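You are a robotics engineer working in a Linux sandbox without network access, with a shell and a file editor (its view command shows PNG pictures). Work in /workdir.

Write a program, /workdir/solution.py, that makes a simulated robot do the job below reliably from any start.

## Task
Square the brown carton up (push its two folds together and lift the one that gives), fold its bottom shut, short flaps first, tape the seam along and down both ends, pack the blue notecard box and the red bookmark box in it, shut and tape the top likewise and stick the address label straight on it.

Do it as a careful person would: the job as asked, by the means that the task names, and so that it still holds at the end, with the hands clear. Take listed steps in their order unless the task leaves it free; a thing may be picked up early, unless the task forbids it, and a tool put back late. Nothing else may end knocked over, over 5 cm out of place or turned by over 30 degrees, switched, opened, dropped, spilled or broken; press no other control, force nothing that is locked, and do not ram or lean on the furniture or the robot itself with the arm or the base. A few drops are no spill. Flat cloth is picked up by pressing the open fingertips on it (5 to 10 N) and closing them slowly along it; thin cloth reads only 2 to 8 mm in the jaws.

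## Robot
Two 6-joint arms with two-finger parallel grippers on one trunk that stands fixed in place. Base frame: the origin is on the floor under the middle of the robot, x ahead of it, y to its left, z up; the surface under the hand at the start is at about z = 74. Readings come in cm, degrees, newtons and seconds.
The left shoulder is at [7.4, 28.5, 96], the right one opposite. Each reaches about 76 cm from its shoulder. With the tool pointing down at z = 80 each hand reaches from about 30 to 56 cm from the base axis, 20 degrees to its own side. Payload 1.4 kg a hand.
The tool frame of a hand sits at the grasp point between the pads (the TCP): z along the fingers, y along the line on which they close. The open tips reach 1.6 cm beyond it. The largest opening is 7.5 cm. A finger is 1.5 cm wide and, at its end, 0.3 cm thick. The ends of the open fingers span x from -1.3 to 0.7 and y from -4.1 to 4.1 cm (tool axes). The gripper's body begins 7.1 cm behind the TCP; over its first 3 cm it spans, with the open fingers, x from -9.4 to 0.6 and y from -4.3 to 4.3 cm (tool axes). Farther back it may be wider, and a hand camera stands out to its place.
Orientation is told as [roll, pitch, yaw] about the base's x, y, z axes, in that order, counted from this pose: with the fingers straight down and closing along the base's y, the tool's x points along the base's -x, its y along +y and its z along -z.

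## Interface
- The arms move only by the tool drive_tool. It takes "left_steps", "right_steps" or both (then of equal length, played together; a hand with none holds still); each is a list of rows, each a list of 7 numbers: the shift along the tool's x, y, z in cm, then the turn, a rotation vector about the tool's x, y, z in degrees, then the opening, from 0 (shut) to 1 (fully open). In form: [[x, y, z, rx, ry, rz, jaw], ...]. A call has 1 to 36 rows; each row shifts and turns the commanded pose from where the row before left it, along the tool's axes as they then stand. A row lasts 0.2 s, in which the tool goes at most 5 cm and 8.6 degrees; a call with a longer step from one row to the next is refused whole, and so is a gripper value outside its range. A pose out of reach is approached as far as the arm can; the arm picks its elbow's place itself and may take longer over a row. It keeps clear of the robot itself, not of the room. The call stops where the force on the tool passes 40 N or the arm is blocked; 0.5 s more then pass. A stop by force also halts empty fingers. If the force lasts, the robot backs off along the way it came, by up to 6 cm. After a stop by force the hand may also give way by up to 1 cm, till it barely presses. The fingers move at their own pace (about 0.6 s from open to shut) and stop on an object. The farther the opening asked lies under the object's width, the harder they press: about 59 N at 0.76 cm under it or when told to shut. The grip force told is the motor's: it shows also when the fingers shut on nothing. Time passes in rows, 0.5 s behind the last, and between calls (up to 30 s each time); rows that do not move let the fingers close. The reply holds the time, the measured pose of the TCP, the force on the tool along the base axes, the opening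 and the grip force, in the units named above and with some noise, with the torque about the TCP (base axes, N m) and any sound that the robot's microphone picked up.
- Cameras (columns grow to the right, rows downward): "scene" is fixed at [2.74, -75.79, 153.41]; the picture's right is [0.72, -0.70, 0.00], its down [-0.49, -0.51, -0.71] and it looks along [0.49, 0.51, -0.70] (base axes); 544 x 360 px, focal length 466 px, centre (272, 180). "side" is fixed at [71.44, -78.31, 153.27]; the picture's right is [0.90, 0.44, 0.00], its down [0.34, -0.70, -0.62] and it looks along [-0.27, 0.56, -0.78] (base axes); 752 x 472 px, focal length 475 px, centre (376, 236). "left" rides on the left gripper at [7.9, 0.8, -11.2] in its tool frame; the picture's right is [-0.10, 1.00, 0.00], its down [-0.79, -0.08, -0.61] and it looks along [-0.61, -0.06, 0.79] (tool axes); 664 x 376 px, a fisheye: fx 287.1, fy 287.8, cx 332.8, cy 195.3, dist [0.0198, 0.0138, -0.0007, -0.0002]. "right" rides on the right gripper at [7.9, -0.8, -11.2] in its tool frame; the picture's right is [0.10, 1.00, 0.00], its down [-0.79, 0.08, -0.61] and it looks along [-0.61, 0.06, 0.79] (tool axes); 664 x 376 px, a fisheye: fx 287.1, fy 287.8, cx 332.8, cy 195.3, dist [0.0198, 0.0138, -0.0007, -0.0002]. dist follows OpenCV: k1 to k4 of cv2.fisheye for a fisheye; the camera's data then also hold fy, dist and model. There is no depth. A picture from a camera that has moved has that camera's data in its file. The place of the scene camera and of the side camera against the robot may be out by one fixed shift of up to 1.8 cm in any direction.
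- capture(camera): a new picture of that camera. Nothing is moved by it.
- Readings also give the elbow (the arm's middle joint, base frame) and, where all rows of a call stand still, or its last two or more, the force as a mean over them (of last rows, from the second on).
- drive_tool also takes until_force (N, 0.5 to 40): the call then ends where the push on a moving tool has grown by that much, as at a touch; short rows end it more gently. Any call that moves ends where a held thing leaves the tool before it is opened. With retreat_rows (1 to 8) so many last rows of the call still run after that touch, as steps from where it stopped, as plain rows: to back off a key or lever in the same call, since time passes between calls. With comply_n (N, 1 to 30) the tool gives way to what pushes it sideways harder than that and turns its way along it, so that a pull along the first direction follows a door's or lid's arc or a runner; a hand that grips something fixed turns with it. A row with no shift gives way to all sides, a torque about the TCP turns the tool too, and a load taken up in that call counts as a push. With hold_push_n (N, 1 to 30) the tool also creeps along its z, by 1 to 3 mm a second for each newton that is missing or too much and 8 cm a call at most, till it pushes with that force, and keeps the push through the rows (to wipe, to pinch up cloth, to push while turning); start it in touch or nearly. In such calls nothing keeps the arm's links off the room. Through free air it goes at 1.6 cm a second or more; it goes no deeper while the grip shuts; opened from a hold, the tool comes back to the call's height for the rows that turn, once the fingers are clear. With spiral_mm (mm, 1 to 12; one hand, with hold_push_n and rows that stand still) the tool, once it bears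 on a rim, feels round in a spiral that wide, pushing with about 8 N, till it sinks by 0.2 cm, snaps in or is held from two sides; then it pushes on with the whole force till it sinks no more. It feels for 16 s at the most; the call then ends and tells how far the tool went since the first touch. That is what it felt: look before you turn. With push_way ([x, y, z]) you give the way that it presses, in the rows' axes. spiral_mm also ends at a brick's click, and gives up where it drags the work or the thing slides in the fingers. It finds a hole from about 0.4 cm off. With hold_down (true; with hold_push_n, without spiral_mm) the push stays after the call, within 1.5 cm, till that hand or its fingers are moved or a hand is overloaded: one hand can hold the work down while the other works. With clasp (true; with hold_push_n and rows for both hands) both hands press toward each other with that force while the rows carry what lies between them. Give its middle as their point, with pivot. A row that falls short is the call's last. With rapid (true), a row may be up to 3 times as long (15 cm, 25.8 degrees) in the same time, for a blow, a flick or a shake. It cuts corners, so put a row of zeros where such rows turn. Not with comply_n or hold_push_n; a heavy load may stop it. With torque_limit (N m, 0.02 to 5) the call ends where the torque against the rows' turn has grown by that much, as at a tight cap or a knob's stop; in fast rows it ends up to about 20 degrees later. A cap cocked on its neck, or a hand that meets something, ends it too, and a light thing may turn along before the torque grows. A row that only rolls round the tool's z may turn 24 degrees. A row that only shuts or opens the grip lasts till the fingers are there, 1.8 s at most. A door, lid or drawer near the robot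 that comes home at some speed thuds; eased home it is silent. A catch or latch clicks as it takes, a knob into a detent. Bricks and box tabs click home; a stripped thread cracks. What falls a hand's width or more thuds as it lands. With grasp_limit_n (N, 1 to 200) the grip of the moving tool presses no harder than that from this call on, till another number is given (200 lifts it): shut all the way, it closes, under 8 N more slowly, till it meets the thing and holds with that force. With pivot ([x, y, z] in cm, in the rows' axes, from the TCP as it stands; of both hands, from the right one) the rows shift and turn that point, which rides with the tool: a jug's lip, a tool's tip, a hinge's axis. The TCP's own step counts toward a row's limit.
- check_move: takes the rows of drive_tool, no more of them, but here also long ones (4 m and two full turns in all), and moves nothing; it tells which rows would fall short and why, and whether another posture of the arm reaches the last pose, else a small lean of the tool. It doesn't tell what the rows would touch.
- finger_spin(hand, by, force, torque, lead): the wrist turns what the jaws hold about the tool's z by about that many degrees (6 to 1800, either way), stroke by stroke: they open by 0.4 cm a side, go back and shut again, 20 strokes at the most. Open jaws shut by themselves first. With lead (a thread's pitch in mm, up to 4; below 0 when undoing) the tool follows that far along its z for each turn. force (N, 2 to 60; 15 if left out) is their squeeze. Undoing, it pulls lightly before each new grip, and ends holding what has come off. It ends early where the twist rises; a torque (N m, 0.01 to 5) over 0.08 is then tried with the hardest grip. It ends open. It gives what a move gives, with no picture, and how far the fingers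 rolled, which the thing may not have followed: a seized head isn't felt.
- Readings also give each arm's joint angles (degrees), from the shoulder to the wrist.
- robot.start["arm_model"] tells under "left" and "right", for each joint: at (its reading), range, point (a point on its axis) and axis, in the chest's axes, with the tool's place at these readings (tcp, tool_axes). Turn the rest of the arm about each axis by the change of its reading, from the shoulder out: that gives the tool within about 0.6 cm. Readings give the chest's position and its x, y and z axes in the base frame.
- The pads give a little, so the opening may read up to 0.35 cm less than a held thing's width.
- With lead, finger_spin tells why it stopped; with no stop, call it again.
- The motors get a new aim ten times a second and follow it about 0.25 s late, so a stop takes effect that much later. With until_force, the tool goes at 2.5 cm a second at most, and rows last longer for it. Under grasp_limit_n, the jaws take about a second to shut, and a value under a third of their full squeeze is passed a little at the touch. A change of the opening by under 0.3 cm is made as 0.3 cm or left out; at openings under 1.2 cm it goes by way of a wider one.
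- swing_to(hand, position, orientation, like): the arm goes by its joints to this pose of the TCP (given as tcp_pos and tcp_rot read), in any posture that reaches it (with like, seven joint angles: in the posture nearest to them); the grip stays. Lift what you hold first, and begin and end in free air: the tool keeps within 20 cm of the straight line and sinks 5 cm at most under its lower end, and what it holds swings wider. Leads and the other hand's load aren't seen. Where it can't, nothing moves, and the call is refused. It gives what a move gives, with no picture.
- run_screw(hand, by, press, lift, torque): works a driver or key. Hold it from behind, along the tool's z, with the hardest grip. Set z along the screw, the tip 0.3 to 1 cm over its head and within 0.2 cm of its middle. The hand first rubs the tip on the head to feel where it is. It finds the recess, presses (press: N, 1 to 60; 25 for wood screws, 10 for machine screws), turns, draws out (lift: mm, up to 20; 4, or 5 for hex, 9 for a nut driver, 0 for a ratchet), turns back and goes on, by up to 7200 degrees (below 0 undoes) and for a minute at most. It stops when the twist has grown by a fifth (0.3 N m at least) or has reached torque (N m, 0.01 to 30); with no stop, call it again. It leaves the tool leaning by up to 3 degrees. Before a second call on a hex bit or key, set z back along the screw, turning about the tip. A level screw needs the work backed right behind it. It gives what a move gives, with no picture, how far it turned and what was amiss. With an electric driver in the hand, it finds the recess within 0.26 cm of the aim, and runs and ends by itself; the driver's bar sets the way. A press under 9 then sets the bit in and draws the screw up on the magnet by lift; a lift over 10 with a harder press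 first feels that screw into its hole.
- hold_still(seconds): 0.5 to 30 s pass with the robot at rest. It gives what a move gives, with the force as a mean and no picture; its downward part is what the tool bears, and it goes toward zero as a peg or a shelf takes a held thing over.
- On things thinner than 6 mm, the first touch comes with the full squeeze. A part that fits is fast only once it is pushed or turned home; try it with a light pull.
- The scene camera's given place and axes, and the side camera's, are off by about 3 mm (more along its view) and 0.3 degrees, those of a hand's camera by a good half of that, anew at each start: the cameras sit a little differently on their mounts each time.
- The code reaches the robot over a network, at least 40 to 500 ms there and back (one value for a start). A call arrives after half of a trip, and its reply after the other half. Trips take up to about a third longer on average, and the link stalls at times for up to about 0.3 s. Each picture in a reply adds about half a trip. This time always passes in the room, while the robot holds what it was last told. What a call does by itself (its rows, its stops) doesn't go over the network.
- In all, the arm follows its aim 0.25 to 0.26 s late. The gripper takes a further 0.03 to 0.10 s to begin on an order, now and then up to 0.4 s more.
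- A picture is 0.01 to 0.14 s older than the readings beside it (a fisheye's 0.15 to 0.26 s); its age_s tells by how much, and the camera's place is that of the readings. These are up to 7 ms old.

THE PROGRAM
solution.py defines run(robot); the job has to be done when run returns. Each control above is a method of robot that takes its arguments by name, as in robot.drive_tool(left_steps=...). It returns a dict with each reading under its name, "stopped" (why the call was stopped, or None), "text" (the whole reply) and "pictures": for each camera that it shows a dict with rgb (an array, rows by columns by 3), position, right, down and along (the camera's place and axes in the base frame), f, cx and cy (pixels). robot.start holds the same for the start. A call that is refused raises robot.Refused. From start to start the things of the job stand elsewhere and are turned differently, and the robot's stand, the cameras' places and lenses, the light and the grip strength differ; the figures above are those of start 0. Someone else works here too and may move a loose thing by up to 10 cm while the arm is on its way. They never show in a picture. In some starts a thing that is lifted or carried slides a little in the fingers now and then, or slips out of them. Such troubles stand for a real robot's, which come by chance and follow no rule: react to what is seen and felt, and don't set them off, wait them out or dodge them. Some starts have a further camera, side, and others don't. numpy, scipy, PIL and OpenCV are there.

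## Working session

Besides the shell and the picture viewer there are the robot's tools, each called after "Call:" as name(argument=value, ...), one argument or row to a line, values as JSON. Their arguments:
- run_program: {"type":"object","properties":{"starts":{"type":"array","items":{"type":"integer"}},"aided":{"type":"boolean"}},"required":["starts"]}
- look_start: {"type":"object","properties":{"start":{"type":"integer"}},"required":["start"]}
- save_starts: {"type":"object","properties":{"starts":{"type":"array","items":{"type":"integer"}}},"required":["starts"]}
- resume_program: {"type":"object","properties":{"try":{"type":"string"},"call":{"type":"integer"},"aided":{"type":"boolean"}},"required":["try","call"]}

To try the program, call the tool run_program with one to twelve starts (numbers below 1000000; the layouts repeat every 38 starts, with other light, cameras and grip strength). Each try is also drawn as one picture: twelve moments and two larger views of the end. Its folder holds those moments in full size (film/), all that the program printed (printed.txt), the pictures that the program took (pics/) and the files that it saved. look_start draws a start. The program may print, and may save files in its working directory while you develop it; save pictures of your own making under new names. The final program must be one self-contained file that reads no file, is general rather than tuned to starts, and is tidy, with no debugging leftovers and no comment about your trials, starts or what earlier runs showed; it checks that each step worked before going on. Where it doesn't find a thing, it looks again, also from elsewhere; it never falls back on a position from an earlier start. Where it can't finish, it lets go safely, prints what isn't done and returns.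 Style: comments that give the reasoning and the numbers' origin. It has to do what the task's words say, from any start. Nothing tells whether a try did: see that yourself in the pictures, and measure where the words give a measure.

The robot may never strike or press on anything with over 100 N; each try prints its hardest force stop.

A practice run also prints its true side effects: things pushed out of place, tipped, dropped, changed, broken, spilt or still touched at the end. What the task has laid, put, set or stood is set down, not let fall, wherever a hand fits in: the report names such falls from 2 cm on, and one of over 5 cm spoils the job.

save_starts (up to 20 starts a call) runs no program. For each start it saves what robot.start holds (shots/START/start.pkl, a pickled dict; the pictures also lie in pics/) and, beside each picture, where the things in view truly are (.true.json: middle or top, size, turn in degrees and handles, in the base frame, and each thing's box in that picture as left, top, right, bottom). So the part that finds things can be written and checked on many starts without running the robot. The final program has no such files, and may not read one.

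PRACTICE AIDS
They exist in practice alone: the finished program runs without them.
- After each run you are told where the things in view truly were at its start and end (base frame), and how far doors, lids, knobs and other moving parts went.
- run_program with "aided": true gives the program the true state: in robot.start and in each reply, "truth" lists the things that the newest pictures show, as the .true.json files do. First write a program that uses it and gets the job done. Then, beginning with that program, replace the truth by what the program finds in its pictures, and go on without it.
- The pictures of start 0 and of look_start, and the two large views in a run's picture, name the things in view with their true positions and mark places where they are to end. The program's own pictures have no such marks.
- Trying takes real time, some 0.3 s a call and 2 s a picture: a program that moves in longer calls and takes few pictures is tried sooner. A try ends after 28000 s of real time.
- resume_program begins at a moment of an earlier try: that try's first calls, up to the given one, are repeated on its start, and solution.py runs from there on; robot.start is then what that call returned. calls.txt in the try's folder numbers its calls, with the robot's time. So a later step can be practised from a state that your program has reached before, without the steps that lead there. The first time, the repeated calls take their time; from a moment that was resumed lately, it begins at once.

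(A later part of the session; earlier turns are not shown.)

```bash
cd /workdir && cat src/00_head.py src/10_arm.py
```

```text
"""Square a flat carton up, close and tape its bottom, pack it, close and tape its top, label it.

Lengths are in cm, angles in degrees, forces in N, all in the robot's base frame.
"""
from dataclasses import dataclass, field, replace

import cv2
import numpy as np
from scipy.optimize import least_squares
from scipy.spatial.transform import Rotation

X, Y, Z = np.eye(3)
HANDS = ("left", "right")
TABLE = 74.0


class GiveUp(Exception):
    """A step could not be done; the message says which."""


# ---------------------------------------------------------------- geometry

def vec(*values):
    return np.array(values if len(values) > 1 else values[0], float)


def unit(v):
    return vec(v) / np.linalg.norm(v)


def sin(degrees):
    return np.sin(np.radians(degrees))


def cos(degrees):
    return np.cos(np.radians(degrees))


def wrap(degrees, period=360):
    return (degrees + period / 2) % period - period / 2


def heading(v):
    return np.degrees(np.arctan2(v[1], v[0]))


def level(degrees):
    """The level direction with that heading."""
    return vec(cos(degrees), sin(degrees), 0)


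def turned(turn):
    """The matrix of a rotation vector given in degrees."""
    return Rotation.from_rotvec(vec(turn), degrees=True).as_matrix()


def turn_of(matrix):
    return Rotation.from_matrix(matrix).as_rotvec(degrees=True)


def axes(z, x):
    """Tool axes with z along the fingers and x as near to the given x as can be."""
    z = unit(z)
    x = unit(x - z * (z @ x))
    return np.c_[x, np.cross(z, x), z]


DOWN = np.diag([-1.0, 1.0, -1.0])


def pointing(towards, tilt, roll=0):
    """Fingers tilted from straight down towards a heading; at roll 0 the camera is behind them."""
    return turned(Z * towards) @ turned(-Y * tilt) @ DOWN @ turned(Z * roll)


@dataclass
class Box:
    centre: np.ndarray
    axes: np.ndarray
    half: np.ndarray

    def distance(self, points):
        out = np.abs((points - self.centre) @ self.axes) - self.half
        return np.linalg.norm(np.maximum(out, 0), axis=-1) + np.minimum(out.max(axis=-1), 0)

    def corners(self):
        signs = vec([(x, y, z) for x in (-1, 1) for y in (-1, 1) for z in (-1, 1)])
        return self.centre + (signs * self.half) @ self.axes.T


def on_table(place, yaw, size):
    return Box(vec(place[0], place[1], TABLE + size[2] / 2), turned(Z * yaw), vec(size) / 2)


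# ---------------------------------------------------------------- the arms

# Lengths and limits as robot.start["arm_model"] gives them. The joints are counted alike for
# both arms: heading, shoulder, elbow, wrist pitch, wrist yaw (0 = straight), roll.
SHOULDER = {"left": vec(6, 30, 96), "right": vec(6, -30, 96)}
UPPER_ARM, FOREARM, ELBOW_SET, WRIST_LINK = 26.4, 25.23, 13.76, 7.42
TCP_FROM_WRIST = vec(4.46, 0, 16.6)
LOWEST = vec(-140, -88, 15, -88, -88, -118)
HIGHEST = vec(140, 118, 175, 88, 88, 118)
# N cm per degree: how far the joints trail their command under a load.
STIFFNESS = vec(140, 140, 140, 18, 18, 18)
TIP = vec(0, 0, 1.6)
OPENING = 7.5
# The beam that carries the arms.
CHEST = Box(vec(0, 0, 84), np.eye(3), vec(12, 42, 5))


def joints_for(hand, place, turn):
    wrist = place - turn @ TCP_FROM_WRIST - SHOULDER[hand]
    out = level(heading(wrist))
    fingers = turn[:, 2]
    pitch = np.arctan2(fingers @ out, -fingers[2])
    reach = wrist @ out - 2 - WRIST_LINK * np.sin(pitch)
    height = wrist[2] + WRIST_LINK * np.cos(pitch)
    span = (reach ** 2 + height ** 2 - UPPER_ARM ** 2 - FOREARM ** 2) / (2 * UPPER_ARM * FOREARM)
    bend = np.arccos(np.clip(span, -1, 1))
    lean = np.arctan2(reach, height) - np.arctan2(FOREARM * np.sin(bend),
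                                                  UPPER_ARM + FOREARM * np.cos(bend))
    back = -out * np.cos(pitch) - Z * np.sin(pitch)
    yaw = np.arcsin(np.clip(fingers[1] * out[0] - fingers[0] * out[1], -1, 1))
    roll = np.arctan2(turn[:, 0] @ np.cross(fingers, back), turn[:, 0] @ back)
    q = np.degrees([0, lean, bend, np.pi - pitch - lean - bend, yaw, roll])
    return q + vec(heading(wrist), 0, ELBOW_SET, -ELBOW_SET, 0, 0)


def slack(q):
    """Degrees left to the nearest joint limit; below 0 the pose is out of reach."""
    return np.minimum(q - LOWEST, HIGHEST - q).min(axis=-1)


class Posture:
    """Where the links are, for one set of joint angles or a whole array of them."""

    def __init__(self, hand, q):
        a = np.moveaxis(q, -1, 0)[..., None]
        out = X * cos(a[0]) + Y * sin(a[0])
        side = np.cross(Z, out)

        def in_plane(from_up):
            return out * sin(from_up) + Z * cos(from_up)

        self.hand = hand
        self.shoulder = SHOULDER[hand] + 2 * out
        self.elbow = self.shoulder + UPPER_ARM * in_plane(a[1])
        self.forearm_root = self.elbow + 6 * in_plane(a[1] + a[2] - 90)
        self.knuckle = self.elbow + FOREARM * in_plane(a[1] + a[2] - ELBOW_SET)
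        link = in_plane(a[1] + a[2] + a[3])
        self.front = in_plane(a[1] + a[2] + a[3] - 90)
        self.wrist = self.knuckle + WRIST_LINK * link
        z = link * cos(a[4]) + side * sin(a[4])
        x = -self.front * cos(a[5]) - np.cross(z, self.front) * sin(a[5])
        self.turn = np.stack([x, np.cross(z, x), z], axis=-1)
        self.place = self.wrist + self.turn @ TCP_FROM_WRIST
        self.joint_axes = (Z, side, side, side, self.front, z)

    def torques(self, force, point):
        pivots = (SHOULDER[self.hand], self.shoulder, self.elbow, self.knuckle, self.wrist, self.wrist)
        return vec([axis @ np.cross(point - pivot, force) for axis, pivot in zip(self.joint_axes, pivots)])

    def balls(self, in_hand):
        """Centres and radii of balls that fill the arm; in_hand lists those of the tool."""
        links = [(self.shoulder + (self.elbow - self.shoulder) * k, 4.5) for k in (0.3, 0.55, 0.8, 1)]
        links += [(self.forearm_root + (self.knuckle - self.forearm_root) * k, 3.8)
                  for k in np.linspace(0, 1, 6)]
        links += [(self.wrist + 5.5 * self.front, 4), (self.knuckle + 4 * self.front, 3)]
        held = self.place[..., None, :] + in_hand[:, :3] @ np.swapaxes(self.turn, -1, -2)
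        centres = np.concatenate([np.stack([c for c, _ in links], axis=-2), held], axis=-2)
        return centres, np.r_[[r for _, r in links], in_hand[:, 3]]


def hand_balls(jaw):
    """The gripper as balls (x, y, z, radius in the tool frame): wedge fingers, body, camera."""
    gap = jaw * OPENING / 2
    balls = [(-4.46, 0, z, 3.2) for z in (-11, -14, -17)]
    balls += [(2, 0, -12, 1), (4.5, 0, -12, 1), (8.3, 0, -11.8, 1.9)]
    for s in (-1, 1):
        balls += [(x, s * 2.8, -8.6, 1.9) for x in (-7.9, -4.4, -0.9)]
        balls += [(-0.2, s * (gap + 0.15), 0.9, 0.7), (-0.6, s * (gap + 0.3), -0.8, 1.1)]
        balls += [(x, s * (0.8 * gap + 0.5), -3, 1.3) for x in (-0.6, -2.6)]
        balls += [(x, s * (0.6 * gap + 0.9), -5.6, 1.5) for x in (-0.8, -4.4)]
    return vec(balls)


@dataclass
class Aim:
    """A pose for the TCP, the force that the tool is to exert there, and the jaws' opening."""
    place: np.ndarray
    turn: np.ndarray
    jaw: float = None
    force: np.ndarray = field(default_factory=lambda: np.zeros(3))
    contact: np.ndarray = field(default_factory=TIP.copy)

    def shifted(self, by):
        return replace(self, place=self.place + by)

    def backed(self, by):
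        return Aim(self.place - by * self.turn[:, 2], self.turn, self.jaw)

    def towards(self, other, k):
        return Aim(self.place + k * (other.place - self.place),
                   self.turn @ turned(k * turn_of(self.turn.T @ other.turn)),
                   other.jaw, self.force + k * (other.force - self.force), other.contact)

    @property
    def tip(self):
        return self.place + self.turn @ TIP


def tips_at(point, turn, jaw=None, force=(0, 0, 0)):
    return Aim(point - turn @ TIP, turn, jaw, vec(force))


@dataclass
class Load:
    """What a hand carries, in its tool frame."""
    weight: float = 0.0
    centre: np.ndarray = field(default_factory=lambda: np.zeros(3))
    balls: np.ndarray = field(default_factory=lambda: np.zeros((0, 4)))


class Arms:
    """Moves the arms to absolute poses, allowing for their softness and keeping clear of things."""

    def __init__(self, robot):
        self.robot = robot
        self.reply = robot.start
        self.load = {hand: Load() for hand in HANDS}
        self.aim = {hand: self.measured(hand) for hand in HANDS}
        self.command = dict(self.aim)
        self.random = np.random.default_rng(0)

    def measured(self, hand):
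        turn = Rotation.from_euler("xyz", self.reply[hand + "_tcp_rot"], degrees=True).as_matrix()
        return Aim(vec(self.reply[hand + "_tcp_pos"]), turn @ DOWN, min(1.0, self.width(hand) / OPENING))

    def width(self, hand):
        return max(0.0, self.reply[hand + "_grip_width"])

    def joints(self, hand, aim=None):
        aim = aim or self.aim[hand]
        return joints_for(hand, aim.place, aim.turn)

    def command_for(self, hand, aim):
        """The joints are springs: to exert a force, command them that far beyond the pose."""
        q = self.joints(hand, aim)
        if slack(q) < -1:
            raise GiveUp(f"the {hand} hand cannot reach {aim.place.round()}")
        posture, load = Posture(hand, q), self.load[hand]
        torque = posture.torques(aim.force, aim.place + aim.turn @ aim.contact)
        torque += posture.torques(load.weight * Z, aim.place + aim.turn @ load.centre)
        posture = Posture(hand, np.clip(q + torque / STIFFNESS, LOWEST + 1.5, HIGHEST - 1.5))
        return Aim(posture.place, posture.turn, aim.jaw)

    def move(self, step=2.0, turn=6.0, options=None, **ways):
        """Run through lists of aims, one list a hand, together; False if the robot stopped early."""
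        ways = {hand: way if isinstance(way, list) else [way] for hand, way in ways.items()}
        rows = {hand: [] for hand in ways}
        last = {hand: (self.aim[hand], self.command[hand]) for hand in ways}
        for aims in zip(*ways.values()):
            new, count = {}, 1
            for hand, aim in zip(ways, aims):
                aim = replace(aim, jaw=last[hand][0].jaw) if aim.jaw is None else aim
                new[hand] = (aim, self.command_for(hand, aim))
                before, after = last[hand][1], new[hand][1]
                count = max(count, np.linalg.norm(after.place - before.place) / step,
                            np.linalg.norm(turn_of(before.turn.T @ after.turn)) / turn)
            count = int(np.ceil(count - 1e-6))
            for hand in ways:
                rows[hand] += [tuple(a.towards(b, k / count) for a, b in zip(last[hand], new[hand]))
                               for k in range(1, count + 1)]
            last = new
        for first in range(0, len(rows[hand]), 36):
            if not self.send({hand: r[first:first + 36] for hand, r in rows.items()}, options or {}):
                return False
        return True

    def send(self, rows, options):
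        steps = {}
        for hand, pairs in rows.items():
            steps[hand + "_steps"] = []
            for aim, command in pairs:
                before = self.command[hand]
                row = [*((command.place - before.place) @ before.turn),
                       *turn_of(before.turn.T @ command.turn), command.jaw]
                steps[hand + "_steps"].append([float(v) for v in row])
                self.aim[hand], self.command[hand] = aim, command
        self.reply = self.robot.drive_tool(**steps, **options)
        if self.reply["stopped"]:
            # After a stop the robot counts its rows from where the tool stands.
            for hand in rows:
                here = replace(self.measured(hand), jaw=self.aim[hand].jaw)
                self.aim[hand] = self.command[hand] = here
        return not self.reply["stopped"]

    def grip(self, hand, jaw, **options):
        """Open or shut the jaws and return what they then hold."""
        self.move(options=options, **{hand: replace(self.aim[hand], jaw=jaw)})
        return self.width(hand)

    def balls(self, hand, q, jaw=None):
        in_hand = hand_balls(self.aim[hand].jaw if jaw is None else jaw)
        return Posture(hand, q).balls(np.r_[in_hand, self.load[hand].balls])

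    def clearance(self, hand, q, boxes, jaw=None, other_arm=True):
        """The least gap between that arm, at joint angles q, and the boxes, the chest and its twin."""
        centres, radii = self.balls(hand, q, jaw)
        gaps = [(box.distance(centres) - radii).min(axis=-1) for box in boxes]
        gaps.append((CHEST.distance(centres[..., 2:, :]) - radii[2:]).min(axis=-1))
        if other_arm:
            other = HANDS[hand == "left"]
            twin, twin_radii = self.balls(other, self.joints(other))
            apart = np.linalg.norm(centres[..., None, :] - twin, axis=-1)
            gaps.append((apart - radii[:, None] - twin_radii).min(axis=(-1, -2)) - 1)
        return np.min(gaps, axis=0)

    def route(self, hand, goal, boxes, jaw, margin):
        """Joint-space corners of a short way to the goal that keeps the margin, or None."""
        start = self.joints(hand)
        lever = vec(1, 1, 0.8, 0.5, 0.45, 0.3)
        ends = [(q, self.clearance(hand, q, boxes, jaw) - 0.3) for q in (start, goal)]

        def length(a, b):
            return np.linalg.norm((a - b) * lever, axis=-1)

        def free(a, b):
            q = np.linspace(a, b, int(length(a, b) / 2.5) + 2)
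            # Close to its ends the way may be as tight as they are.
            need = np.min([gap + 0.12 * length(q, end) for end, gap in ends], axis=0)
            return (self.clearance(hand, q, boxes, jaw) >= np.minimum(need, margin)).all()

        if free(start, goal):
            return [start, goal]
        for spread in (15, 30, 45):
            mix = self.random.uniform(-0.1, 1.1, (400, 1))
            via = start + mix * (goal - start) + self.random.normal(0, spread, (400, 6))
            via = via[slack(via) > 6]
            via = via[self.clearance(hand, via, boxes, jaw) > margin]
            via = via[np.argsort(length(via, start) + length(via, goal))][:70]
            near, far = [], []
            for q in via:
                from_start, to_goal = free(start, q), free(q, goal)
                if from_start and to_goal:
                    return [start, q, goal]
                near += [q] * bool(from_start)
                far += [q] * bool(to_goal)
            pairs = sorted(((a, b) for a in near for b in far),
                           key=lambda p: length(start, p[0]) + length(*p) + length(p[1], goal))
            for a, b in pairs[:80]:
                if free(a, b):
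                    return [start, a, b, goal]
        return None

    def travel(self, hand, aim, boxes):
        """Go through free air to the aim."""
        goal = self.joints(hand, aim)
        if slack(goal) < 0:
            raise GiveUp(f"the {hand} hand cannot reach {aim.place.round()}")
        jaw = self.aim[hand].jaw if aim.jaw is None else aim.jaw
        widest = max(jaw, self.aim[hand].jaw)
        for _ in range(3):
            # The tool cuts corners and trails its command by up to 2 cm in a quick move.
            corners = self.route(hand, goal, boxes, widest, 3) or self.route(hand, goal, boxes, widest, 1)
            if corners is None:
                break
            way = []
            for a, b in zip(corners, corners[1:]):
                posture = Posture(hand, np.linspace(a, b, int(np.abs(a - b).max() / 4) + 2)[1:])
                way += [Aim(p, t, jaw) for p, t in zip(posture.place, posture.turn)]
            if self.move(step=4.5, turn=8.4, **{hand: way}):
                return
        raise GiveUp(f"the {hand} hand finds no free way to {aim.place.round()}")
```

```bash
cd /workdir && cat dev/lib.py dev/mock.py && cat lg vw && cat runs/031_start21/solution.py 2>/dev/null | head -80; ls runs/031_start21; cat runs/031_start21/calls.txt | tail -8
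```

```text
import os, sys, json, pickle, numpy as np, cv2
from scipy.spatial.transform import Rotation as Ro, Slerp
np.set_printoptions(precision=2, suppress=True, linewidth=160)
R0=np.diag([-1.,1,-1])
def A(*a): return np.array(a if len(a)>1 else a[0],float)
def unit(v): v=np.asarray(v,float); return v/np.linalg.norm(v)
def rpy2R(r): return Ro.from_euler('xyz',r,degrees=True).as_matrix()@R0
def R2rpy(R): return Ro.from_matrix(R@R0).as_euler('xyz',degrees=True)
def rot(axis,deg): return Ro.from_rotvec(unit(axis)*np.radians(deg)).as_matrix()
def rv(R): return np.degrees(Ro.from_matrix(R).as_rotvec())
X,Y,Z=np.eye(3)
def frame(z,x=None,y=None):
    z=unit(z)
    if x is not None:
        x=unit(A(x)-z*(z@A(x))); y=np.cross(z,x)
    else:
        y=unit(A(y)-z*(z@A(y))); x=np.cross(y,z)
    return np.c_[x,y,z]
def rodr(k,a):
    K=np.array([[0,-k[2],k[1]],[k[2],0,-k[0]],[-k[1],k[0],0]])
    return np.eye(3)+np.sin(a)*K+(1-np.cos(a))*K@K
IDX=[0,1,3,4,5,6]
class Kin:
    def __init__(s,m):
        s.at=A(m['at'])[IDX]; s.rng=A(m['range'])[IDX]
        s.pt=A(m['point'])[IDX]+[0,0,96]; s.ax=A(m['axis'])[IDX]; s.ax/=np.linalg.norm(s.ax,axis=1)[:,None]
        s.tcp=A(m['tcp'])+[0,0,96]; s.R=Ro.from_matrix(A(m['tool_axes']).T).as_matrix()
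    def fk(s,q,full=False):
        R=np.eye(3); t=np.zeros(3); P=[];AX=[]
        for i in range(6):
            P.append(R@s.pt[i]+t); AX.append(R@s.ax[i])
            Ri=rodr(s.ax[i],np.radians(q[i]-s.at[i]))
            t=t+R@(s.pt[i]-Ri@s.pt[i]); R=R@Ri
        if full: return R@s.tcp+t,R@s.R,A(P),A(AX)
        return R@s.tcp+t,R@s.R
    def jac(s,q):
        p,R,P,AX=s.fk(q,True)
        return p,R,np.r_[np.cross(AX,p-P).T,AX.T]
    def ik(s,p,R,q0,margin=1.,it=60):
        q=A(q0).copy(); W=A(1,1,1,20,20,20)
        for k in range(it):
            pc,Rc,J=s.jac(q)
            e=np.r_[p-pc,np.radians(rv(R@Rc.T))]*W
            if np.linalg.norm(e)<0.01: break
            J=J*W[:,None]
            d=np.degrees(np.linalg.solve(J.T@J+0.5*np.eye(6),J.T@e))
            d*=min(1,20/max(1e-9,abs(d).max()))
            q=np.clip(q+d,s.rng[:,0]+margin,s.rng[:,1]-margin)
        return q,np.linalg.norm(e)
def project(cam,P):
    d=np.atleast_2d(A(P))-cam['position']
    x,y,z=d@cam['right'],d@cam['down'],d@cam['along']
    if cam.get('model')=='fisheye':
        r=np.hypot(x,y)+1e-12; th=np.arctan2(r,z); k=cam['dist']
        td=th*(1+k[0]*th**2+k[1]*th**4+k[2]*th**6+k[3]*th**8)
        return np.c_[cam['cx']+cam['f']*td*x/r,cam['cy']+cam['fy']*td*y/r]
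    return np.c_[cam['cx']+cam['f']*x/z,cam['cy']+cam['f']*y/z]
def rays(cam,uv):
    uv=np.atleast_2d(A(uv))
    x=(uv[:,0]-cam['cx'])/cam['f']; y=(uv[:,1]-cam['cy'])/cam.get('fy',cam['f'])
    if cam.get('model')=='fisheye':
        td=np.hypot(x,y)+1e-12; th=td.copy(); k=cam['dist']
        for _ in range(8): th=td/(1+k[0]*th**2+k[1]*th**4+k[2]*th**6+k[3]*th**8)
        x,y,z=np.sin(th)*x/td,np.sin(th)*y/td,np.cos(th)
    else: z=np.ones_like(x)
    d=np.outer(x,cam['right'])+np.outer(y,cam['down'])+np.outer(z,cam['along'])
    return d/np.linalg.norm(d,axis=1)[:,None]
def onplane(cam,uv,z):
    d=rays(cam,uv); return cam['position']+d*((z-cam['position'][2])/d[:,2])[:,None]
def loadcam(path):
    c=json.load(open(path+'.json'))
    c={k:(A(v) if isinstance(v,list) else v) for k,v in c.items()}
    c['rgb']=cv2.imread(path+'.png')[:,:,::-1].copy(); return c
def warp(cam,o,u,v,w,h,ppc):
    """picture of the plane o+a*u+b*v, a in 0..w (columns), b in 0..h (rows)"""
    a,b=np.meshgrid(np.arange(int(w*ppc))/ppc,np.arange(int(h*ppc))/ppc)
    P=A(o)+a.reshape(-1,1)*A(u)+b.reshape(-1,1)*A(v)
    m=project(cam,P).reshape(a.shape+(2,)).astype('f4')
    return cv2.remap(cam['rgb'],m[...,0],m[...,1],cv2.INTER_CUBIC)
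def save(p,im): cv2.imwrite(p,np.ascontiguousarray(im[:,:,::-1]))
class Bot:
    def __init__(s,robot,model=None):
        s.robot=robot; s.r=robot.start; s.n=0
        model=robot.start.get('arm_model') or pickle.load(open('/workdir/shots/0/start.pkl','rb'))['arm_model']
        s.kin={h:Kin(model[h]) for h in('left','right')}
        s.cmd={h:s.pose(h) for h in s.kin}
        s.jaw={h:min(1,s.r[h+'_grip_width']/7.5) for h in s.kin}
        s.T={}; s.upd(s.r)
    def upd(s,r):
        for t in r.get('truth',[]): s.T[t['name']]=t
        if 't' in r: s.r=r
        if os.getcwd().startswith('/workdir/runs'):
            with open('replies.pkl','ab') as f: pickle.dump(({k:v for k,v in r.items() if k not in('pictures','text')},dict(s.cmd)),f)
        return r
    def pose(s,h): return A(s.r[h+'_tcp_pos']),rpy2R(s.r[h+'_tcp_rot'])
    def q(s,h): return A(s.r[h+'_joint angles'])[IDX]
    def cap(s,c): return s.upd(s.robot.capture(camera=c))['pictures'][c]
    def show(s,tag='',hands=('left','right')):
        for h in hands:
            r=s.r; print(f"{tag} t={r['t']} {h[0]} p={A(r[h+'_tcp_pos'])} r={A(r[h+'_tcp_rot'])} err={s.pose(h)[0]-s.cmd[h][0]} F={A(r[h+'_wrist_force'])} w={r[h+'_grip_width']} q={s.q(h)}", r['stopped'] or '')
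    def swing(s,h,p,R,like=None):
        kw={} if like is None else {'like':[float(v) for v in np.insert(like,2,0)]}
        s.upd(s.robot.swing_to(hand=h,position=[float(v) for v in p],orientation=[float(v) for v in R2rpy(R)],**kw))
        s.cmd[h]=(A(p),R); return s.r
    def path(s,paths,step=3.,turn=7.,**kw):
        """paths: hand -> list of (p,R[,jaw]); lists of equal length are played together"""
        hs=list(paths); n=len(paths[hs[0]]); seq={h:[] for h in hs}
        cur={h:(s.cmd[h][0],s.cmd[h][1],s.jaw[h]) for h in hs}
        for i in range(n):
            nxt={h:(A(paths[h][i][0]),paths[h][i][1],paths[h][i][2] if len(paths[h][i])>2 else cur[h][2]) for h in hs}
            k=max(1,max(int(np.ceil(max(np.linalg.norm(nxt[h][0]-cur[h][0])/step,np.linalg.norm(rv(cur[h][1].T@nxt[h][1]))/turn)-1e-6)) for h in hs))
            for h in hs:
                w=Ro.from_matrix(cur[h][1].T@nxt[h][1]).as_rotvec()
                for j in range(1,k+1):
                    seq[h].append((cur[h][0]+(nxt[h][0]-cur[h][0])*j/k,cur[h][1]@Ro.from_rotvec(w*j/k).as_matrix(),nxt[h][2]))
            cur=nxt
        N=len(seq[hs[0]])
        for h in hs:
            q=s.q(h)
            for i,(p2,R2,j) in enumerate(seq[h]):
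                q,e=s.kin[h].ik(p2,R2,q)
                if e>0.1: raise Exception(f'unreachable {h} row {i}/{N} p={p2} q={q} e={e:.2f}')
        for a in range(0,N,36):
            args={}
            for h in hs:
                p,R=s.cmd[h]; rows=[]
                for p2,R2,j in seq[h][a:a+36]:
                    rows.append([float(v) for v in(*(R.T@(p2-p)),*rv(R.T@R2),j)]); p,R=p2,R2
                args[h+'_steps']=rows; s.cmd[h]=(p,R); s.jaw[h]=j
            r=s.upd(s.robot.drive_tool(**args,**kw))
            short=[k for k in r if 'short' in k]
            if short: print('SHORT',[(k,r[k]) for k in short])
            if r['stopped'] or short:
                for h in hs: s.cmd[h]=s.pose(h)
                break
        return s.r
    def go(s,h,p=None,R=None,jaw=None,**kw):
        return s.path({h:[(s.cmd[h][0] if p is None else p,s.cmd[h][1] if R is None else R,s.jaw[h] if jaw is None else jaw)]},**kw)
CAMP={'left':A(7.9,0.8,-11.2),'right':A(7.9,-0.8,-11.2)}
CAMA={'left':unit([-0.61,-0.06,0.79]),'right':unit([-0.61,0.06,0.79])}
def view_pose(b,h,campos,target,rolls=range(-180,180,15),q0=None,a=None):
    """tool pose that puts the hand camera at campos, looking at target; best roll by joint margins"""
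    k=b.kin[h]; al=unit(A(target)-A(campos)); best=None
    a=unit([-0.25,0,0.97]) if a is None else a; F=frame(a,y=Y)
    base=frame(al,y=np.cross(Z,al) if abs(al[2])<0.99 else Y)
    for r in rolls:
        R=rot(al,r)@base@F.T; p=A(campos)-R@CAMP[h]
        sh=A(6,30 if h=='left' else -30); az=np.degrees(np.arctan2(p[1]-sh[1],p[0]-sh[0]))*(-1 if h=='left' else 1)
        q,e=k.ik(p,R,A(az,20,90,20,90,0))
        if e<0.05:
            m=np.minimum(q-k.rng[:,0],k.rng[:,1]-q).min()
            sc=min(m,20)-abs(r)*0.05
            if best is None or sc>best[0]: best=(sc,p,R,q,r)
    return best
def look(cam,target,fov,n=400,up=Z):
    """pinhole re-rendering of a picture, centred on target"""
    al=unit(A(target)-cam['position']); r=unit(np.cross(al,up)); d=np.cross(al,r)
    w=2*np.tan(np.radians(fov/2))
    return warp(cam,cam['position']+al-(r+d)*w/2,r,d,w*1.0001,w*1.0001,n/w)[:n,:n]
def tile(ims,nc):
    h=max(i.shape[0] for i in ims); w=max(i.shape[1] for i in ims); nr=-(-len(ims)//nc)
    o=np.zeros((h*nr,w*nc,3),'u1')
    for k,i in enumerate(ims): o[k//nc*h:k//nc*h+i.shape[0],k%nc*w:k%nc*w+i.shape[1]]=i
    return o
def pics(run,cam='*'):
    import glob
    d=sorted(glob.glob(f'/workdir/runs/{int(run):03d}_*'))[0]
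    return [loadcam(f[:-4]) for f in sorted(glob.glob(f'{d}/pics/[0-9]*_{cam}.png'))]
def cart(b,tag=''):
    o=[]
    for n in('right wall','left wall','back wall','left bottom flap','right bottom flap','front bottom flap','back bottom flap','left top flap','right top flap','front top flap','back top flap'):
        t=b.T.get('brown carton '+n)
        o.append(''.join(w[0] for w in n.split())+'='+(f"{t['now']:.0f}" if t else '?'))
    t=b.T.get('brown carton',{})
    print(tag,' '.join(o),t.get('centre'),t.get('yaw'),t.get('tilt'))
SH={'left':A(6,30,96),'right':A(6,-30,96)}
def seed(h,p):
    az=np.degrees(np.arctan2(p[1]-SH[h][1],p[0]-SH[h][0]))*(-1 if h=='left' else 1)
    return A(az,40,80,30,90,0)
def dirv(az,tilt):
    """tool z: heading az (deg from +x), tilt from straight down"""
    a,t=np.radians([az,tilt]); return A(np.sin(t)*np.cos(a),np.sin(t)*np.sin(a),-np.cos(t))
def tool(az,tilt,roll=0):
    """fingers heading az, tilted from straight down; roll 0: camera under/behind, jaws closing level"""
    return rot(Z,az)@rot(Y,-tilt)@R0@rot(Z,roll)
def solve(b,h,p,R):
    k=b.kin[h]; best=None
    for r6 in(0,80,-80):
        q0=seed(h,p); q0[5]=r6
        q,e=k.ik(A(p),R,q0)
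        if e<0.05: return q
    return None
def tip(p,R,d=1.6): return A(p)-R[:,2]*d
def sw(b,h,p,R):
    q=solve(b,h,p,R)
    if q is None: raise Exception(f'no ik {h} {p}')
    return b.swing(h,p,R,q)
def quiet():
    sys.stdout=open('log.txt','w',buffering=1)
def sh(b,tag=''):
    o=tag
    for h in('left','right'):
        r=b.r; p,R=b.pose(h); f=lambda v:'['+' '.join(f'{x:.1f}' for x in v)+']'
        o+=f" {h[0].upper()} tip{f(p+R[:,2]*1.6)} e{f(p-b.cmd[h][0])} de{f(rv(R@b.cmd[h][1].T))} F{f(r[h+'_wrist_force'])} w{r[h+'_grip_width']:.1f}"
    print(o,b.r['stopped'] or '')

def replies(run):
    import glob
    d=sorted(glob.glob(f'/workdir/runs/{int(run):03d}_*'))[0]; o=[]
    with open(d+'/replies.pkl','rb') as f:
        while True:
            try: o.append(pickle.load(f))
            except EOFError: return o
KP=A(80,80,80,10.3,10.3,10.3)
def loaded(b,h,p,R,F,at=None):
    """the command that leaves the tool at p,R while it presses with F (N, base) at the point at"""
    k=b.kin[h]; q,e=k.ik(A(p),R,b.q(h)); _,_,J=k.jac(q)
    at=p+R[:,2]*1.6 if at is None else at
    tau=(J[:3].T@A(F)+J[3:].T@np.cross(at-p,A(F)))/100
    return k.fk(q+np.degrees(tau/KP))
def follow(b,h,p,R,gain=1.):
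    """command that reaches p,R if the present load stays"""
    k=b.kin[h]; qm,_=k.ik(*b.pose(h),b.q(h)); qc,_=k.ik(*b.cmd[h],qm); qd,e=k.ik(A(p),R,qm)
    return k.fk(qd+(qc-qm)*gain)
def resume(robot,run,idx=-1,jaw=None):
    """Bot for a resumed try: commanded poses as they stood at reply idx of that run"""
    quiet(); b=Bot(robot); rs=replies(run)
    t=robot.start.get('t')
    m=[c for r,c in rs if t is not None and r.get('t') is not None and abs(r['t']-t)<0.06]
    b.cmd=dict(m[-1] if m else rs[idx][1])
    if jaw: b.jaw=dict(zip(('left','right'),jaw))
    return b
LO=A(-148,-88,2,-88,2,-118); HI=A(173,118,175,88,178,118)
def aik(h,p,R):
    """closed-form joints (deg) and the least margin to a limit (deg; negative = out of reach)"""
    s=1 if h=='right' else -1
    W=A(p)-16.6*R[:,2]-4.46*R[:,0]-A(6,-30*s,96)
    a=np.arctan2(W[1],W[0]); e=A(np.cos(a),np.sin(a),0); n=A(-e[1],e[0],0)
    z=R[:,2]; ph=np.arctan2(z@e,-z[2]); link=e*np.sin(ph)-Z*np.cos(ph)
    q5=np.arcsin(np.clip(z@n,-1,1))
    r=np.hypot(W[0],W[1])-2-7.42*np.sin(ph); hgt=W[2]+7.42*np.cos(ph); d=np.hypot(r,hgt)
    c=(d*d-26.4**2-25.23**2)/(2*26.4*25.23); el=np.arccos(np.clip(c,-1,1))
    q2=np.arctan2(r,hgt)-np.arctan2(25.23*np.sin(el),26.4+25.23*np.cos(el))
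    x0=-(e*np.cos(ph)+Z*np.sin(ph)); y0=np.cross(z,x0)
    q6=np.arctan2(R[:,0]@y0,R[:,0]@x0)
    q=np.degrees([s*a,q2,el,0,-s*q5,s*q6]); q[2]+=13.76; q[3]=179.9-np.degrees(ph)-q[1]-q[2]; q[4]+=90
    m=min((q-LO).min(),(HI-q).min(),(51.63-d)*4)
    return q,m
def sw(b,h,p,R):
    q,m=aik(h,p,R)
    if m<0: raise Exception(f'no ik {h} {p} {q}')
    return b.swing(h,p,R,q)
def grip(g,a,back=20):
    a=np.radians(a); z=A(np.sin(a),0,-np.cos(a)); x=A(np.cos(a),0,np.sin(a))*(1 if g else -1)
    return A(-back,3.45,0),frame(z,x=x)
def gunR(d,lam):
    l=np.radians(lam); x=-(Z*np.cos(l)+d*np.sin(l)); y=Z*np.sin(l)-d*np.cos(l)
    return np.c_[x,y,np.cross(x,y)]
def gun(b,tag=''):
    t=b.T.get('red tape gun',{}); print(tag,'gun',t.get('centre'),t.get('yaw'),t.get('tilt'),t.get('handles'),[ {k:v for k,v in t.items() if k!='box'} for n,t in b.T.items() if 'tape' in n and n!='red tape gun'])
def s1(b,h,tag=''):
    r=b.r; p,R=b.pose(h); f=lambda v:'['+' '.join(f'{x:.1f}' for x in v)+']'
    print(f"{tag} {h[0].upper()} p{f(p)} e{f(p-b.cmd[h][0])} de{f(rv(R@b.cmd[h][1].T))} F{f(r[h+'_wrist_force'])} T{A(r[h+'_wrist_torque'])} w{r[h+'_grip_width']:.1f}",r['stopped'] or '',r.get('sound') or '')
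def jpath(b,h,p,R,n=None):
    q0=aik(h,*b.cmd[h])[0]; q1,m=aik(h,p,R)
    if m<0: raise Exception(f'no ik {h} {p} {q1}')
    n=n or int(abs(q1-q0).max()/5)+1
    return [b.kin[h].fk(q0+(q1-q0)*i/n) for i in range(1,n)]+[(p,R)]
def loads(b,h,p,R,FF):
    """command that leaves the tool at p,R while it exerts the forces F at the points at"""
    k=b.kin[h]; q,e=k.ik(A(p),R,aik(h,p,R)[0]); _,_,J=k.jac(q)
    tau=sum(J[:3].T@A(F)+J[3:].T@np.cross(at-p,A(F)) for F,at in FF)/100
    return k.fk(np.clip(q+np.degrees(tau/KP),LO+1.5,HI-1.5))
class Gun:
    def __init__(s,b,a=15,back=20): s.b=b; s.gp,s.gR=grip(1,a,back)
    def cmd(s,P,G,F=(0,0,0)):
        return loads(s.b,'right',P+G@s.gp,G@s.gR,[(Z*4.3,P+G@A(-11,5,0)),(A(F),P)])
    def now(s):
        p,R=s.b.pose('right'); G=R@s.gR.T; return p-G@s.gp,G
    def log(s,tag=''):
        P,G=s.now(); r=s.b.r; t=s.b.T['red tape gun']
        print(tag,'roller',P,'nose',G[:,0],'F',A(r['right_wrist_force']),'T',A(r['right_wrist_torque']),r['stopped'] or '',r.get('sound') or '','| true',A(t['centre'])-(P+G@A(-14.3,5.15,0)),A(t['handles'][0])-(P+G@A(-23.6,3.45,0)))
def claspP(h,c,hd,beta,tilt,half=10.6):
    s=1 if h=='right' else -1
    d=rot(Z,hd)@X
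    R=rot(Z,hd-90)@rot(Y,-tilt)@rot(X,s*beta)@R0
    return tip(A(c)-d*s*half,R),R,d*s
def both(f): return {h:f(h) for h in('left','right')}
def turn(b,c0,hd0,c1,hd1,lo,hi,t0=65,t1=-20,F=8,beta=45,gap=1.5):
    """lo: (forward, down) extents of the carton from the clasp line before the turn"""
    c0=A(c0); c1=A(c1)
    def cm(h,c,hd,t,F,half=10.6,w=0):
        p,R,n=claspP(h,c,hd,beta,t,half); return loads(b,h,p,R,[(n*F+Z*w,p+R[:,2]*1.6)])+(0,)
    for h in('left','right'):
        p,R,_=cm(h,c0+Z*8,hd0,t0-15,0,16); sw(b,h,p,R)
    b.path(both(lambda h:[cm(h,c0,hd0,t0,0,13),cm(h,c0,hd0,t0,0,10.6)]),step=2); sh(b,'touch'); cart(b)
    b.path(both(lambda h:[cm(h,c0,hd0,t0,F)]),step=.7); sh(b,'squeeze'); cart(b)
    def way(h):
        o=[cm(h,c0+Z*gap,hd0,t0,F,w=.5)]
        for k in np.linspace(0,1,10)[1:]:
            th=np.radians(k*90); c=c0+(c1-c0)*k; c[2]=74+gap+lo[0]*np.sin(th)+lo[1]*np.cos(th)
            o.append(cm(h,c,hd0+(hd1-hd0)*k,t0+(t1-t0)*k,F,w=.5))
        return o
    b.path(both(way),step=2,turn=5); sh(b,'turned'); cart(b); b.cap('side')
    b.path(both(lambda h:[cm(h,c1-Z*.3,hd1,t1,F)]),step=.7); sh(b,'down'); cart(b)
    b.path(both(lambda h:[cm(h,c1,hd1,t1,0),cm(h,c1,hd1,t1,0,14)]),step=1); sh(b,'free'); cart(b)
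def cframe(b):
    """centre and axes (d: right->left wall, n: front->back wall, u: top->bottom flaps) from the truth"""
    g=lambda n:A(b.T['brown carton '+n]['centre'])
    L,Rr=g('left wall'),g('right wall'); c=(L+Rr)/2
    return c,unit(L-Rr),unit(g('back wall')-c),-unit(b.T['brown carton back wall']['axis'])
def rel(b,tag=''):
    c,d,n,u=cframe(b); o=f"{tag} c{c} d{d} u{u} sh={b.T['brown carton left wall']['now']:.0f}"
    for h,w in(('left','left wall'),('right','right wall')):
        p,R=b.pose(h); e=p+R[:,2]*1.6-A(b.T['brown carton '+w]['centre']); o+=f" {h[0].upper()}{A(e@d,e@n,e@u)} F{A(b.r[h+'_wrist_force'])}"
    print(o,b.r['stopped'] or '')
def claspQ(h,c,hd,beta,tilt,half=10.6):
    s=1 if h=='right' else -1; d=rot(Z,hd)@X; be=np.radians(beta)
    R=rot(Z,hd-90)@rot(Y,-tilt)@frame(A(0,s*np.sin(be),-np.cos(be)),x=Y*s)
    return tip(A(c)-d*s*half,R)-R[:,0]*.7,R,d*s
def sw(b,h,p,R,jaw=None):
    pa=jpath(b,h,p,R)
    if jaw is not None: pa=[a+(jaw,) for a in pa]
    return b.path({h:pa},step=4.5,turn=8.4)
def cart_axes(hd,th):
    """d (long axis, to the left), o (toward the open end that is pinched), n (toward the pinched flap) for a tube tipped th from lying"""
    M=rot(Z,hd-90)@rot(Y,th); return M@Y,M@-X,M@Z
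def pinchP(h,c,hd,th,gam,depth=2.5,s=0):
    d,o,n=cart_axes(hd,th); k=1 if h=='right' else -1; g=np.radians(gam)
    R=frame(-o*np.cos(g)+d*k*np.sin(g),x=-d*k)
    return tip(A(c)+o*(12.2-depth)+n*7.2+d*s,R),R
def pinchP(h,c,hd,th,gam,tt=None,depth=2.5,s=0):
    d,o,n=cart_axes(hd,th); k=1 if h=='right' else -1; g=np.radians(gam)
    o2=cart_axes(hd,th if tt is None else tt)[1]
    R=frame(-o2*np.cos(g)+d*k*np.sin(g),x=-d*k)
    return tip(A(c)+o*(12.2-depth)+n*7.2+d*s,R),R
def st(b,tag='',h=None):
    c,d,n,u=cframe(b); g=lambda n:f"{b.T['brown carton '+n]['now']:.0f}"
    o=f"{tag} c{c} hd{np.degrees(np.arctan2(d[1],d[0])):.0f} dz{d[2]:.2f} th{np.degrees(np.arctan2(-u[2],u@np.cross(d,Z))):.0f} sh{g('left wall')} B:"+','.join(g(w+' bottom flap') for w in('left','right','front','back'))+' T:'+','.join(g(w+' top flap') for w in('left','right','front','back'))
    for k in([h] if h else('left','right')):
        p,R=b.pose(k); f=lambda v:'['+' '.join(f'{x:.1f}' for x in v)+']'
        o+=f" {k[0].upper()}{f(p+R[:,2]*1.6)} F{f(b.r[k+'_wrist_force'])} w{b.r[k+'_grip_width']:.1f}"
    print(o,b.r['stopped'] or '',b.r.get('sound') or '')
"""kinematic dry run of solution.py: python3 dev/mock.py START | python3 dev/mock.py rRUN (from the last reply of a run)"""
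import sys,glob,runpy; sys.path.insert(0,'/workdir/dev')
from lib import *
import lib
class Refused(Exception): pass
class Mock:
    Refused=Refused
    def __init__(s,arg):
        run=arg.startswith('r')
        st=pickle.load(open(f'/workdir/shots/{0 if run else int(arg)%38}/start.pkl','rb'))
        s.kin={h:Kin(st['arm_model'][h]) for h in('left','right')}; s.pics=st['pictures']
        if run:
            a=arg[1:].split(':'); rs=[r for r,c in replies(a[0]) if 't' in r]
            st={**st,**rs[int(a[1]) if len(a)>1 else -1]}
        else: st['truth']=[t for f in glob.glob(f'/workdir/shots/{int(arg)%38}/pics/*.true.json') for t in json.load(open(f))['things']]
        s.start=st; s.r=dict(st); s.q={h:A(st[h+'_joint angles'])[IDX] for h in s.kin}; s.n=0
    def rep(s):
        s.n+=1; s.r=dict(s.r); s.r['t']+=1
        for h in s.kin:
            p,R=s.kin[h].fk(s.q[h]); s.r[h+'_tcp_pos']=list(p); s.r[h+'_tcp_rot']=list(R2rpy(R)); s.r[h+'_joint angles']=list(np.insert(s.q[h],2,0))
        s.r['pictures']={}; s.r['stopped']=None; return s.r
    def drive_tool(s,left_steps=None,right_steps=None,rapid=False,**kw):
        for h,rows in(('left',left_steps),('right',right_steps)):
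            if rows is None: continue
            assert 1<=len(rows)<=36
            p,R=s.kin[h].fk(s.q[h])
            for r in rows:
                r=A(r); assert np.linalg.norm(r[:3])<=5*(3 if rapid else 1) and np.linalg.norm(r[3:6])<=8.6*(3 if rapid else 1) and 0<=r[6]<=1,r
                p=p+R@r[:3]; R=R@Ro.from_rotvec(r[3:6],degrees=True).as_matrix()
                s.q[h],e=s.kin[h].ik(p,R,s.q[h],0)
                if e>0.3: print('MOCK short',h,p,s.q[h],file=sys.stderr)
            s.r[h+'_grip_width']=7.5*r[6]
        return s.rep()
    def swing_to(s,hand,position,orientation,like=None):
        s.q[hand],e=s.kin[hand].ik(A(position),rpy2R(orientation),A(like)[IDX] if like else seed(hand,position))
        return s.rep()
    def hold_still(s,seconds): return s.rep()
    def capture(s,camera): return {'pictures':{camera:s.pics[camera]},'stopped':None}
if __name__=='__main__':
    os.makedirs('/tmp/mock',exist_ok=True); os.chdir('/tmp/mock')
    m=Mock(sys.argv[1]); runpy.run_path('/workdir/solution.py')['run'](m); print('mock ok',m.n,file=sys.stderr)
#!/bin/bash
d=$(ls -d /workdir/runs/* | tail -1); [ -n "$1" ] && d=$(ls -d /workdir/runs/$(printf %03d $1)_*)
cat $d/log.txt
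#!/usr/bin/env python3
"""vw RUN cam n x y z fov [px]: the last n pictures of that camera, centred on a point"""
import sys; sys.path.insert(0,'/workdir/dev')
from lib import *
a=sys.argv[1:]; n=int(a[2]); px=int(a[7]) if len(a)>7 else 400
ps=[p for c in a[1].split(',') for p in pics(a[0],c)[-n:]]
save('/workdir/v/a.png',tile([look(p,A([float(v) for v in a[3:6]]),float(a[6]),px) for p in ps],min(len(ps),1300//px)))
import sys; sys.path.insert(0,'/workdir/dev')
from lib import *
def run(robot):
    b=resume(robot,25,jaw=(0,0)); h='left'; st(b,'',h)
    sw(b,'right',A(36,-38,98),tool(0,20))
    c0=A(45.75,-1.6,81.6); hd0=98; c1=A(43,-14,86.2); hd1=100
    p,R=pinchP(h,c0,hd0,0,55,20); o=cart_axes(hd0,0)[1]
    sw(b,h,p+o*6+Z*2,R,.6); b.go(h,p,step=2); st(b,'at',h); b.go(h,jaw=0); st(b,'shut',h); b.cap('side')
    for k in np.linspace(0,1,7)[1:]:
        th=k*90; c=c0+(c1-c0)*k; c[2]=75.5+12.2*np.sin(np.radians(th))+7.4*np.cos(np.radians(th))
        b.path({h:[pinchP(h,c,hd0+(hd1-hd0)*k,th,55,20+k*68)]},step=2,turn=5); st(b,f'{k:.1f}',h)
    b.cap('side')
    b.path({h:[pinchP(h,c1-Z*.3,hd1,90,55,88)]},step=1); st(b,'down',h)
    b.go(h,jaw=.5); p,R=b.cmd[h]; b.go(h,p-R[:,2]*6); st(b,'free',h); b.cap('side')
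calls.txt
film
film.png
log.txt
pics
printed.txt
replies.pkl
solution.py
61 77.5 s drive_tool
62 78.7 s drive_tool
63 79.9 s drive_tool
64 80.0 s capture
65 81.2 s drive_tool
66 82.5 s drive_tool
67 83.6 s drive_tool
68 83.7 s capture
```

View /workdir/start0/pics/000_side.png

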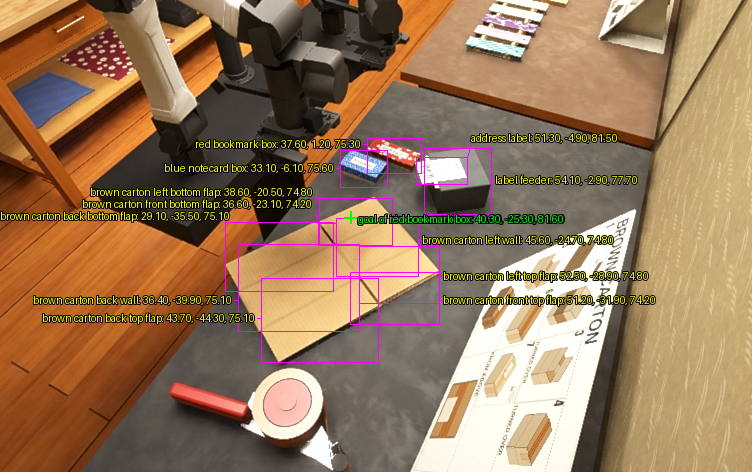

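```bash
cd /workdir && python3 -c "
import json,glob
seen=set()
for f in sorted(glob.glob('shots/21/pics/*.true.json')):
    for t in json.load(open(f))['things']:
        if t['name'] in seen: continue
        seen.add(t['name']); t.pop('box',None); print(t)
"; ls v | head -40
```

```text
{'name': 'brown carton', 'centre': [46.4, -8.5, 74.2], 'size': [21.0, 9.6, 0.4], 'yaw': -83.0, 'tilt': 0, 'foot_top_z': [74.0, 74.3]}
{'name': 'blue notecard box', 'centre': [51.0, 19.8, 75.6], 'size': [5.4, 9.6, 3.2], 'yaw': 103.0, 'tilt': 0, 'foot_top_z': [74.0, 77.2]}
{'name': 'brown carton inside', 'top': [42.2, -9.0, 81.6], 'size': [19.8, 13.3], 'yaw': -83.0}
{'name': 'red bookmark box', 'centre': [39.8, 17.4, 75.3], 'size': [4.6, 12.0, 2.6], 'yaw': -173.0, 'tilt': 0, 'foot_top_z': [74.0, 76.6]}
{'name': 'address label', 'centre': [67.8, 4.6, 81.5], 'size': [6.4, 9.6, 0.0], 'yaw': -98.0, 'tilt': 0, 'foot_top_z': [81.4, 81.6]}
{'name': 'brown carton front bottom flap', 'centre': [38.0, -9.6, 74.2], 'handles': [[34.7, -6.6, 74.2]], 'moves': 'turns', 'axis': [-0.13, 0.99, 0.0], 'pivot': [41.6, -9.1, 74.2], 'now': 0.0, 'shut_open': [90.0, 0.0]}
{'name': 'brown carton left bottom flap', 'centre': [37.9, -6.3, 74.8], 'handles': [[35.4, -9.0, 74.9]], 'moves': 'turns', 'axis': [0.13, -0.99, 0.03], 'pivot': [41.6, -5.8, 74.8], 'now': 0.0, 'shut_open': [90.0, 0.0]}
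{'name': 'brown carton back bottom flap', 'centre': [39.8, -24.0, 75.1], 'handles': [[37.4, -27.7, 75.1]], 'moves': 'turns', 'axis': [0.13, -0.99, 0.0], 'pivot': [43.5, -23.5, 75.1], 'now': 0.0, 'shut_open': [90.0, 0.0]}
{'name': 'brown carton right bottom flap', 'centre': [40.6, -27.1, 74.4], 'handles': [[37.5, -25.2, 74.3]], 'moves': 'turns', 'axis': [-0.13, 0.99, -0.03], 'pivot': [44.3, -26.7, 74.4], 'now': -0.0, 'shut_open': [90.0, 0.0]}
{'name': 'brown carton left wall', 'centre': [46.0, -5.3, 74.8], 'moves': 'turns', 'axis': [-0.99, -0.13, 0.0], 'pivot': [46.9, -12.5, 74.9], 'now': 2.0, 'shut_open': [90.0, 0.0]}
{'name': 'brown carton back wall', 'centre': [48.3, -22.9, 75.1], 'moves': 'turns', 'axis': [-0.99, -0.13, 0.0], 'pivot': [49.6, -33.3, 74.9], 'now': 178.0, 'shut_open': [90.0, 0.0]}
{'name': 'brown carton right wall', 'centre': [48.7, -26.1, 74.4], 'moves': 'turns', 'axis': [-0.99, -0.13, 0.0], 'pivot': [47.8, -18.9, 74.3], 'now': 2.0, 'shut_open': [90.0, 0.0]}
{'name': 'brown carton left top flap', 'centre': [54.0, -4.2, 74.8], 'handles': [[56.9, -3.9, 74.8]], 'moves': 'turns', 'axis': [-0.13, 0.99, -0.03], 'pivot': [50.4, -4.7, 74.8], 'now': 0.0, 'shut_open': [90.0, 0.0]}
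{'name': 'brown carton front top flap', 'centre': [54.9, -7.4, 74.2], 'handles': [[57.7, -7.1, 74.2]], 'moves': 'turns', 'axis': [0.13, -0.99, 0.0], 'pivot': [51.2, -7.9, 74.2], 'now': 0.0, 'shut_open': [90.0, 0.0]}
{'name': 'brown carton back top flap', 'centre': [56.7, -21.8, 75.1], 'handles': [[59.5, -21.4, 75.1]], 'moves': 'turns', 'axis': [-0.13, 0.99, 0.0], 'pivot': [53.0, -22.3, 75.1], 'now': 0.0, 'shut_open': [90.0, 0.0]}
{'name': 'brown carton right top flap', 'centre': [56.7, -25.1, 74.4], 'handles': [[59.6, -24.7, 74.4]], 'moves': 'turns', 'axis': [0.13, -0.99, 0.03], 'pivot': [53.1, -25.5, 74.4], 'now': -0.0, 'shut_open': [90.0, 0.0]}
a.png
b.png
scene0.png
scene1.png
scene2.png
scene3.png
side0.png
side1.png
side2.png
side3.png
```

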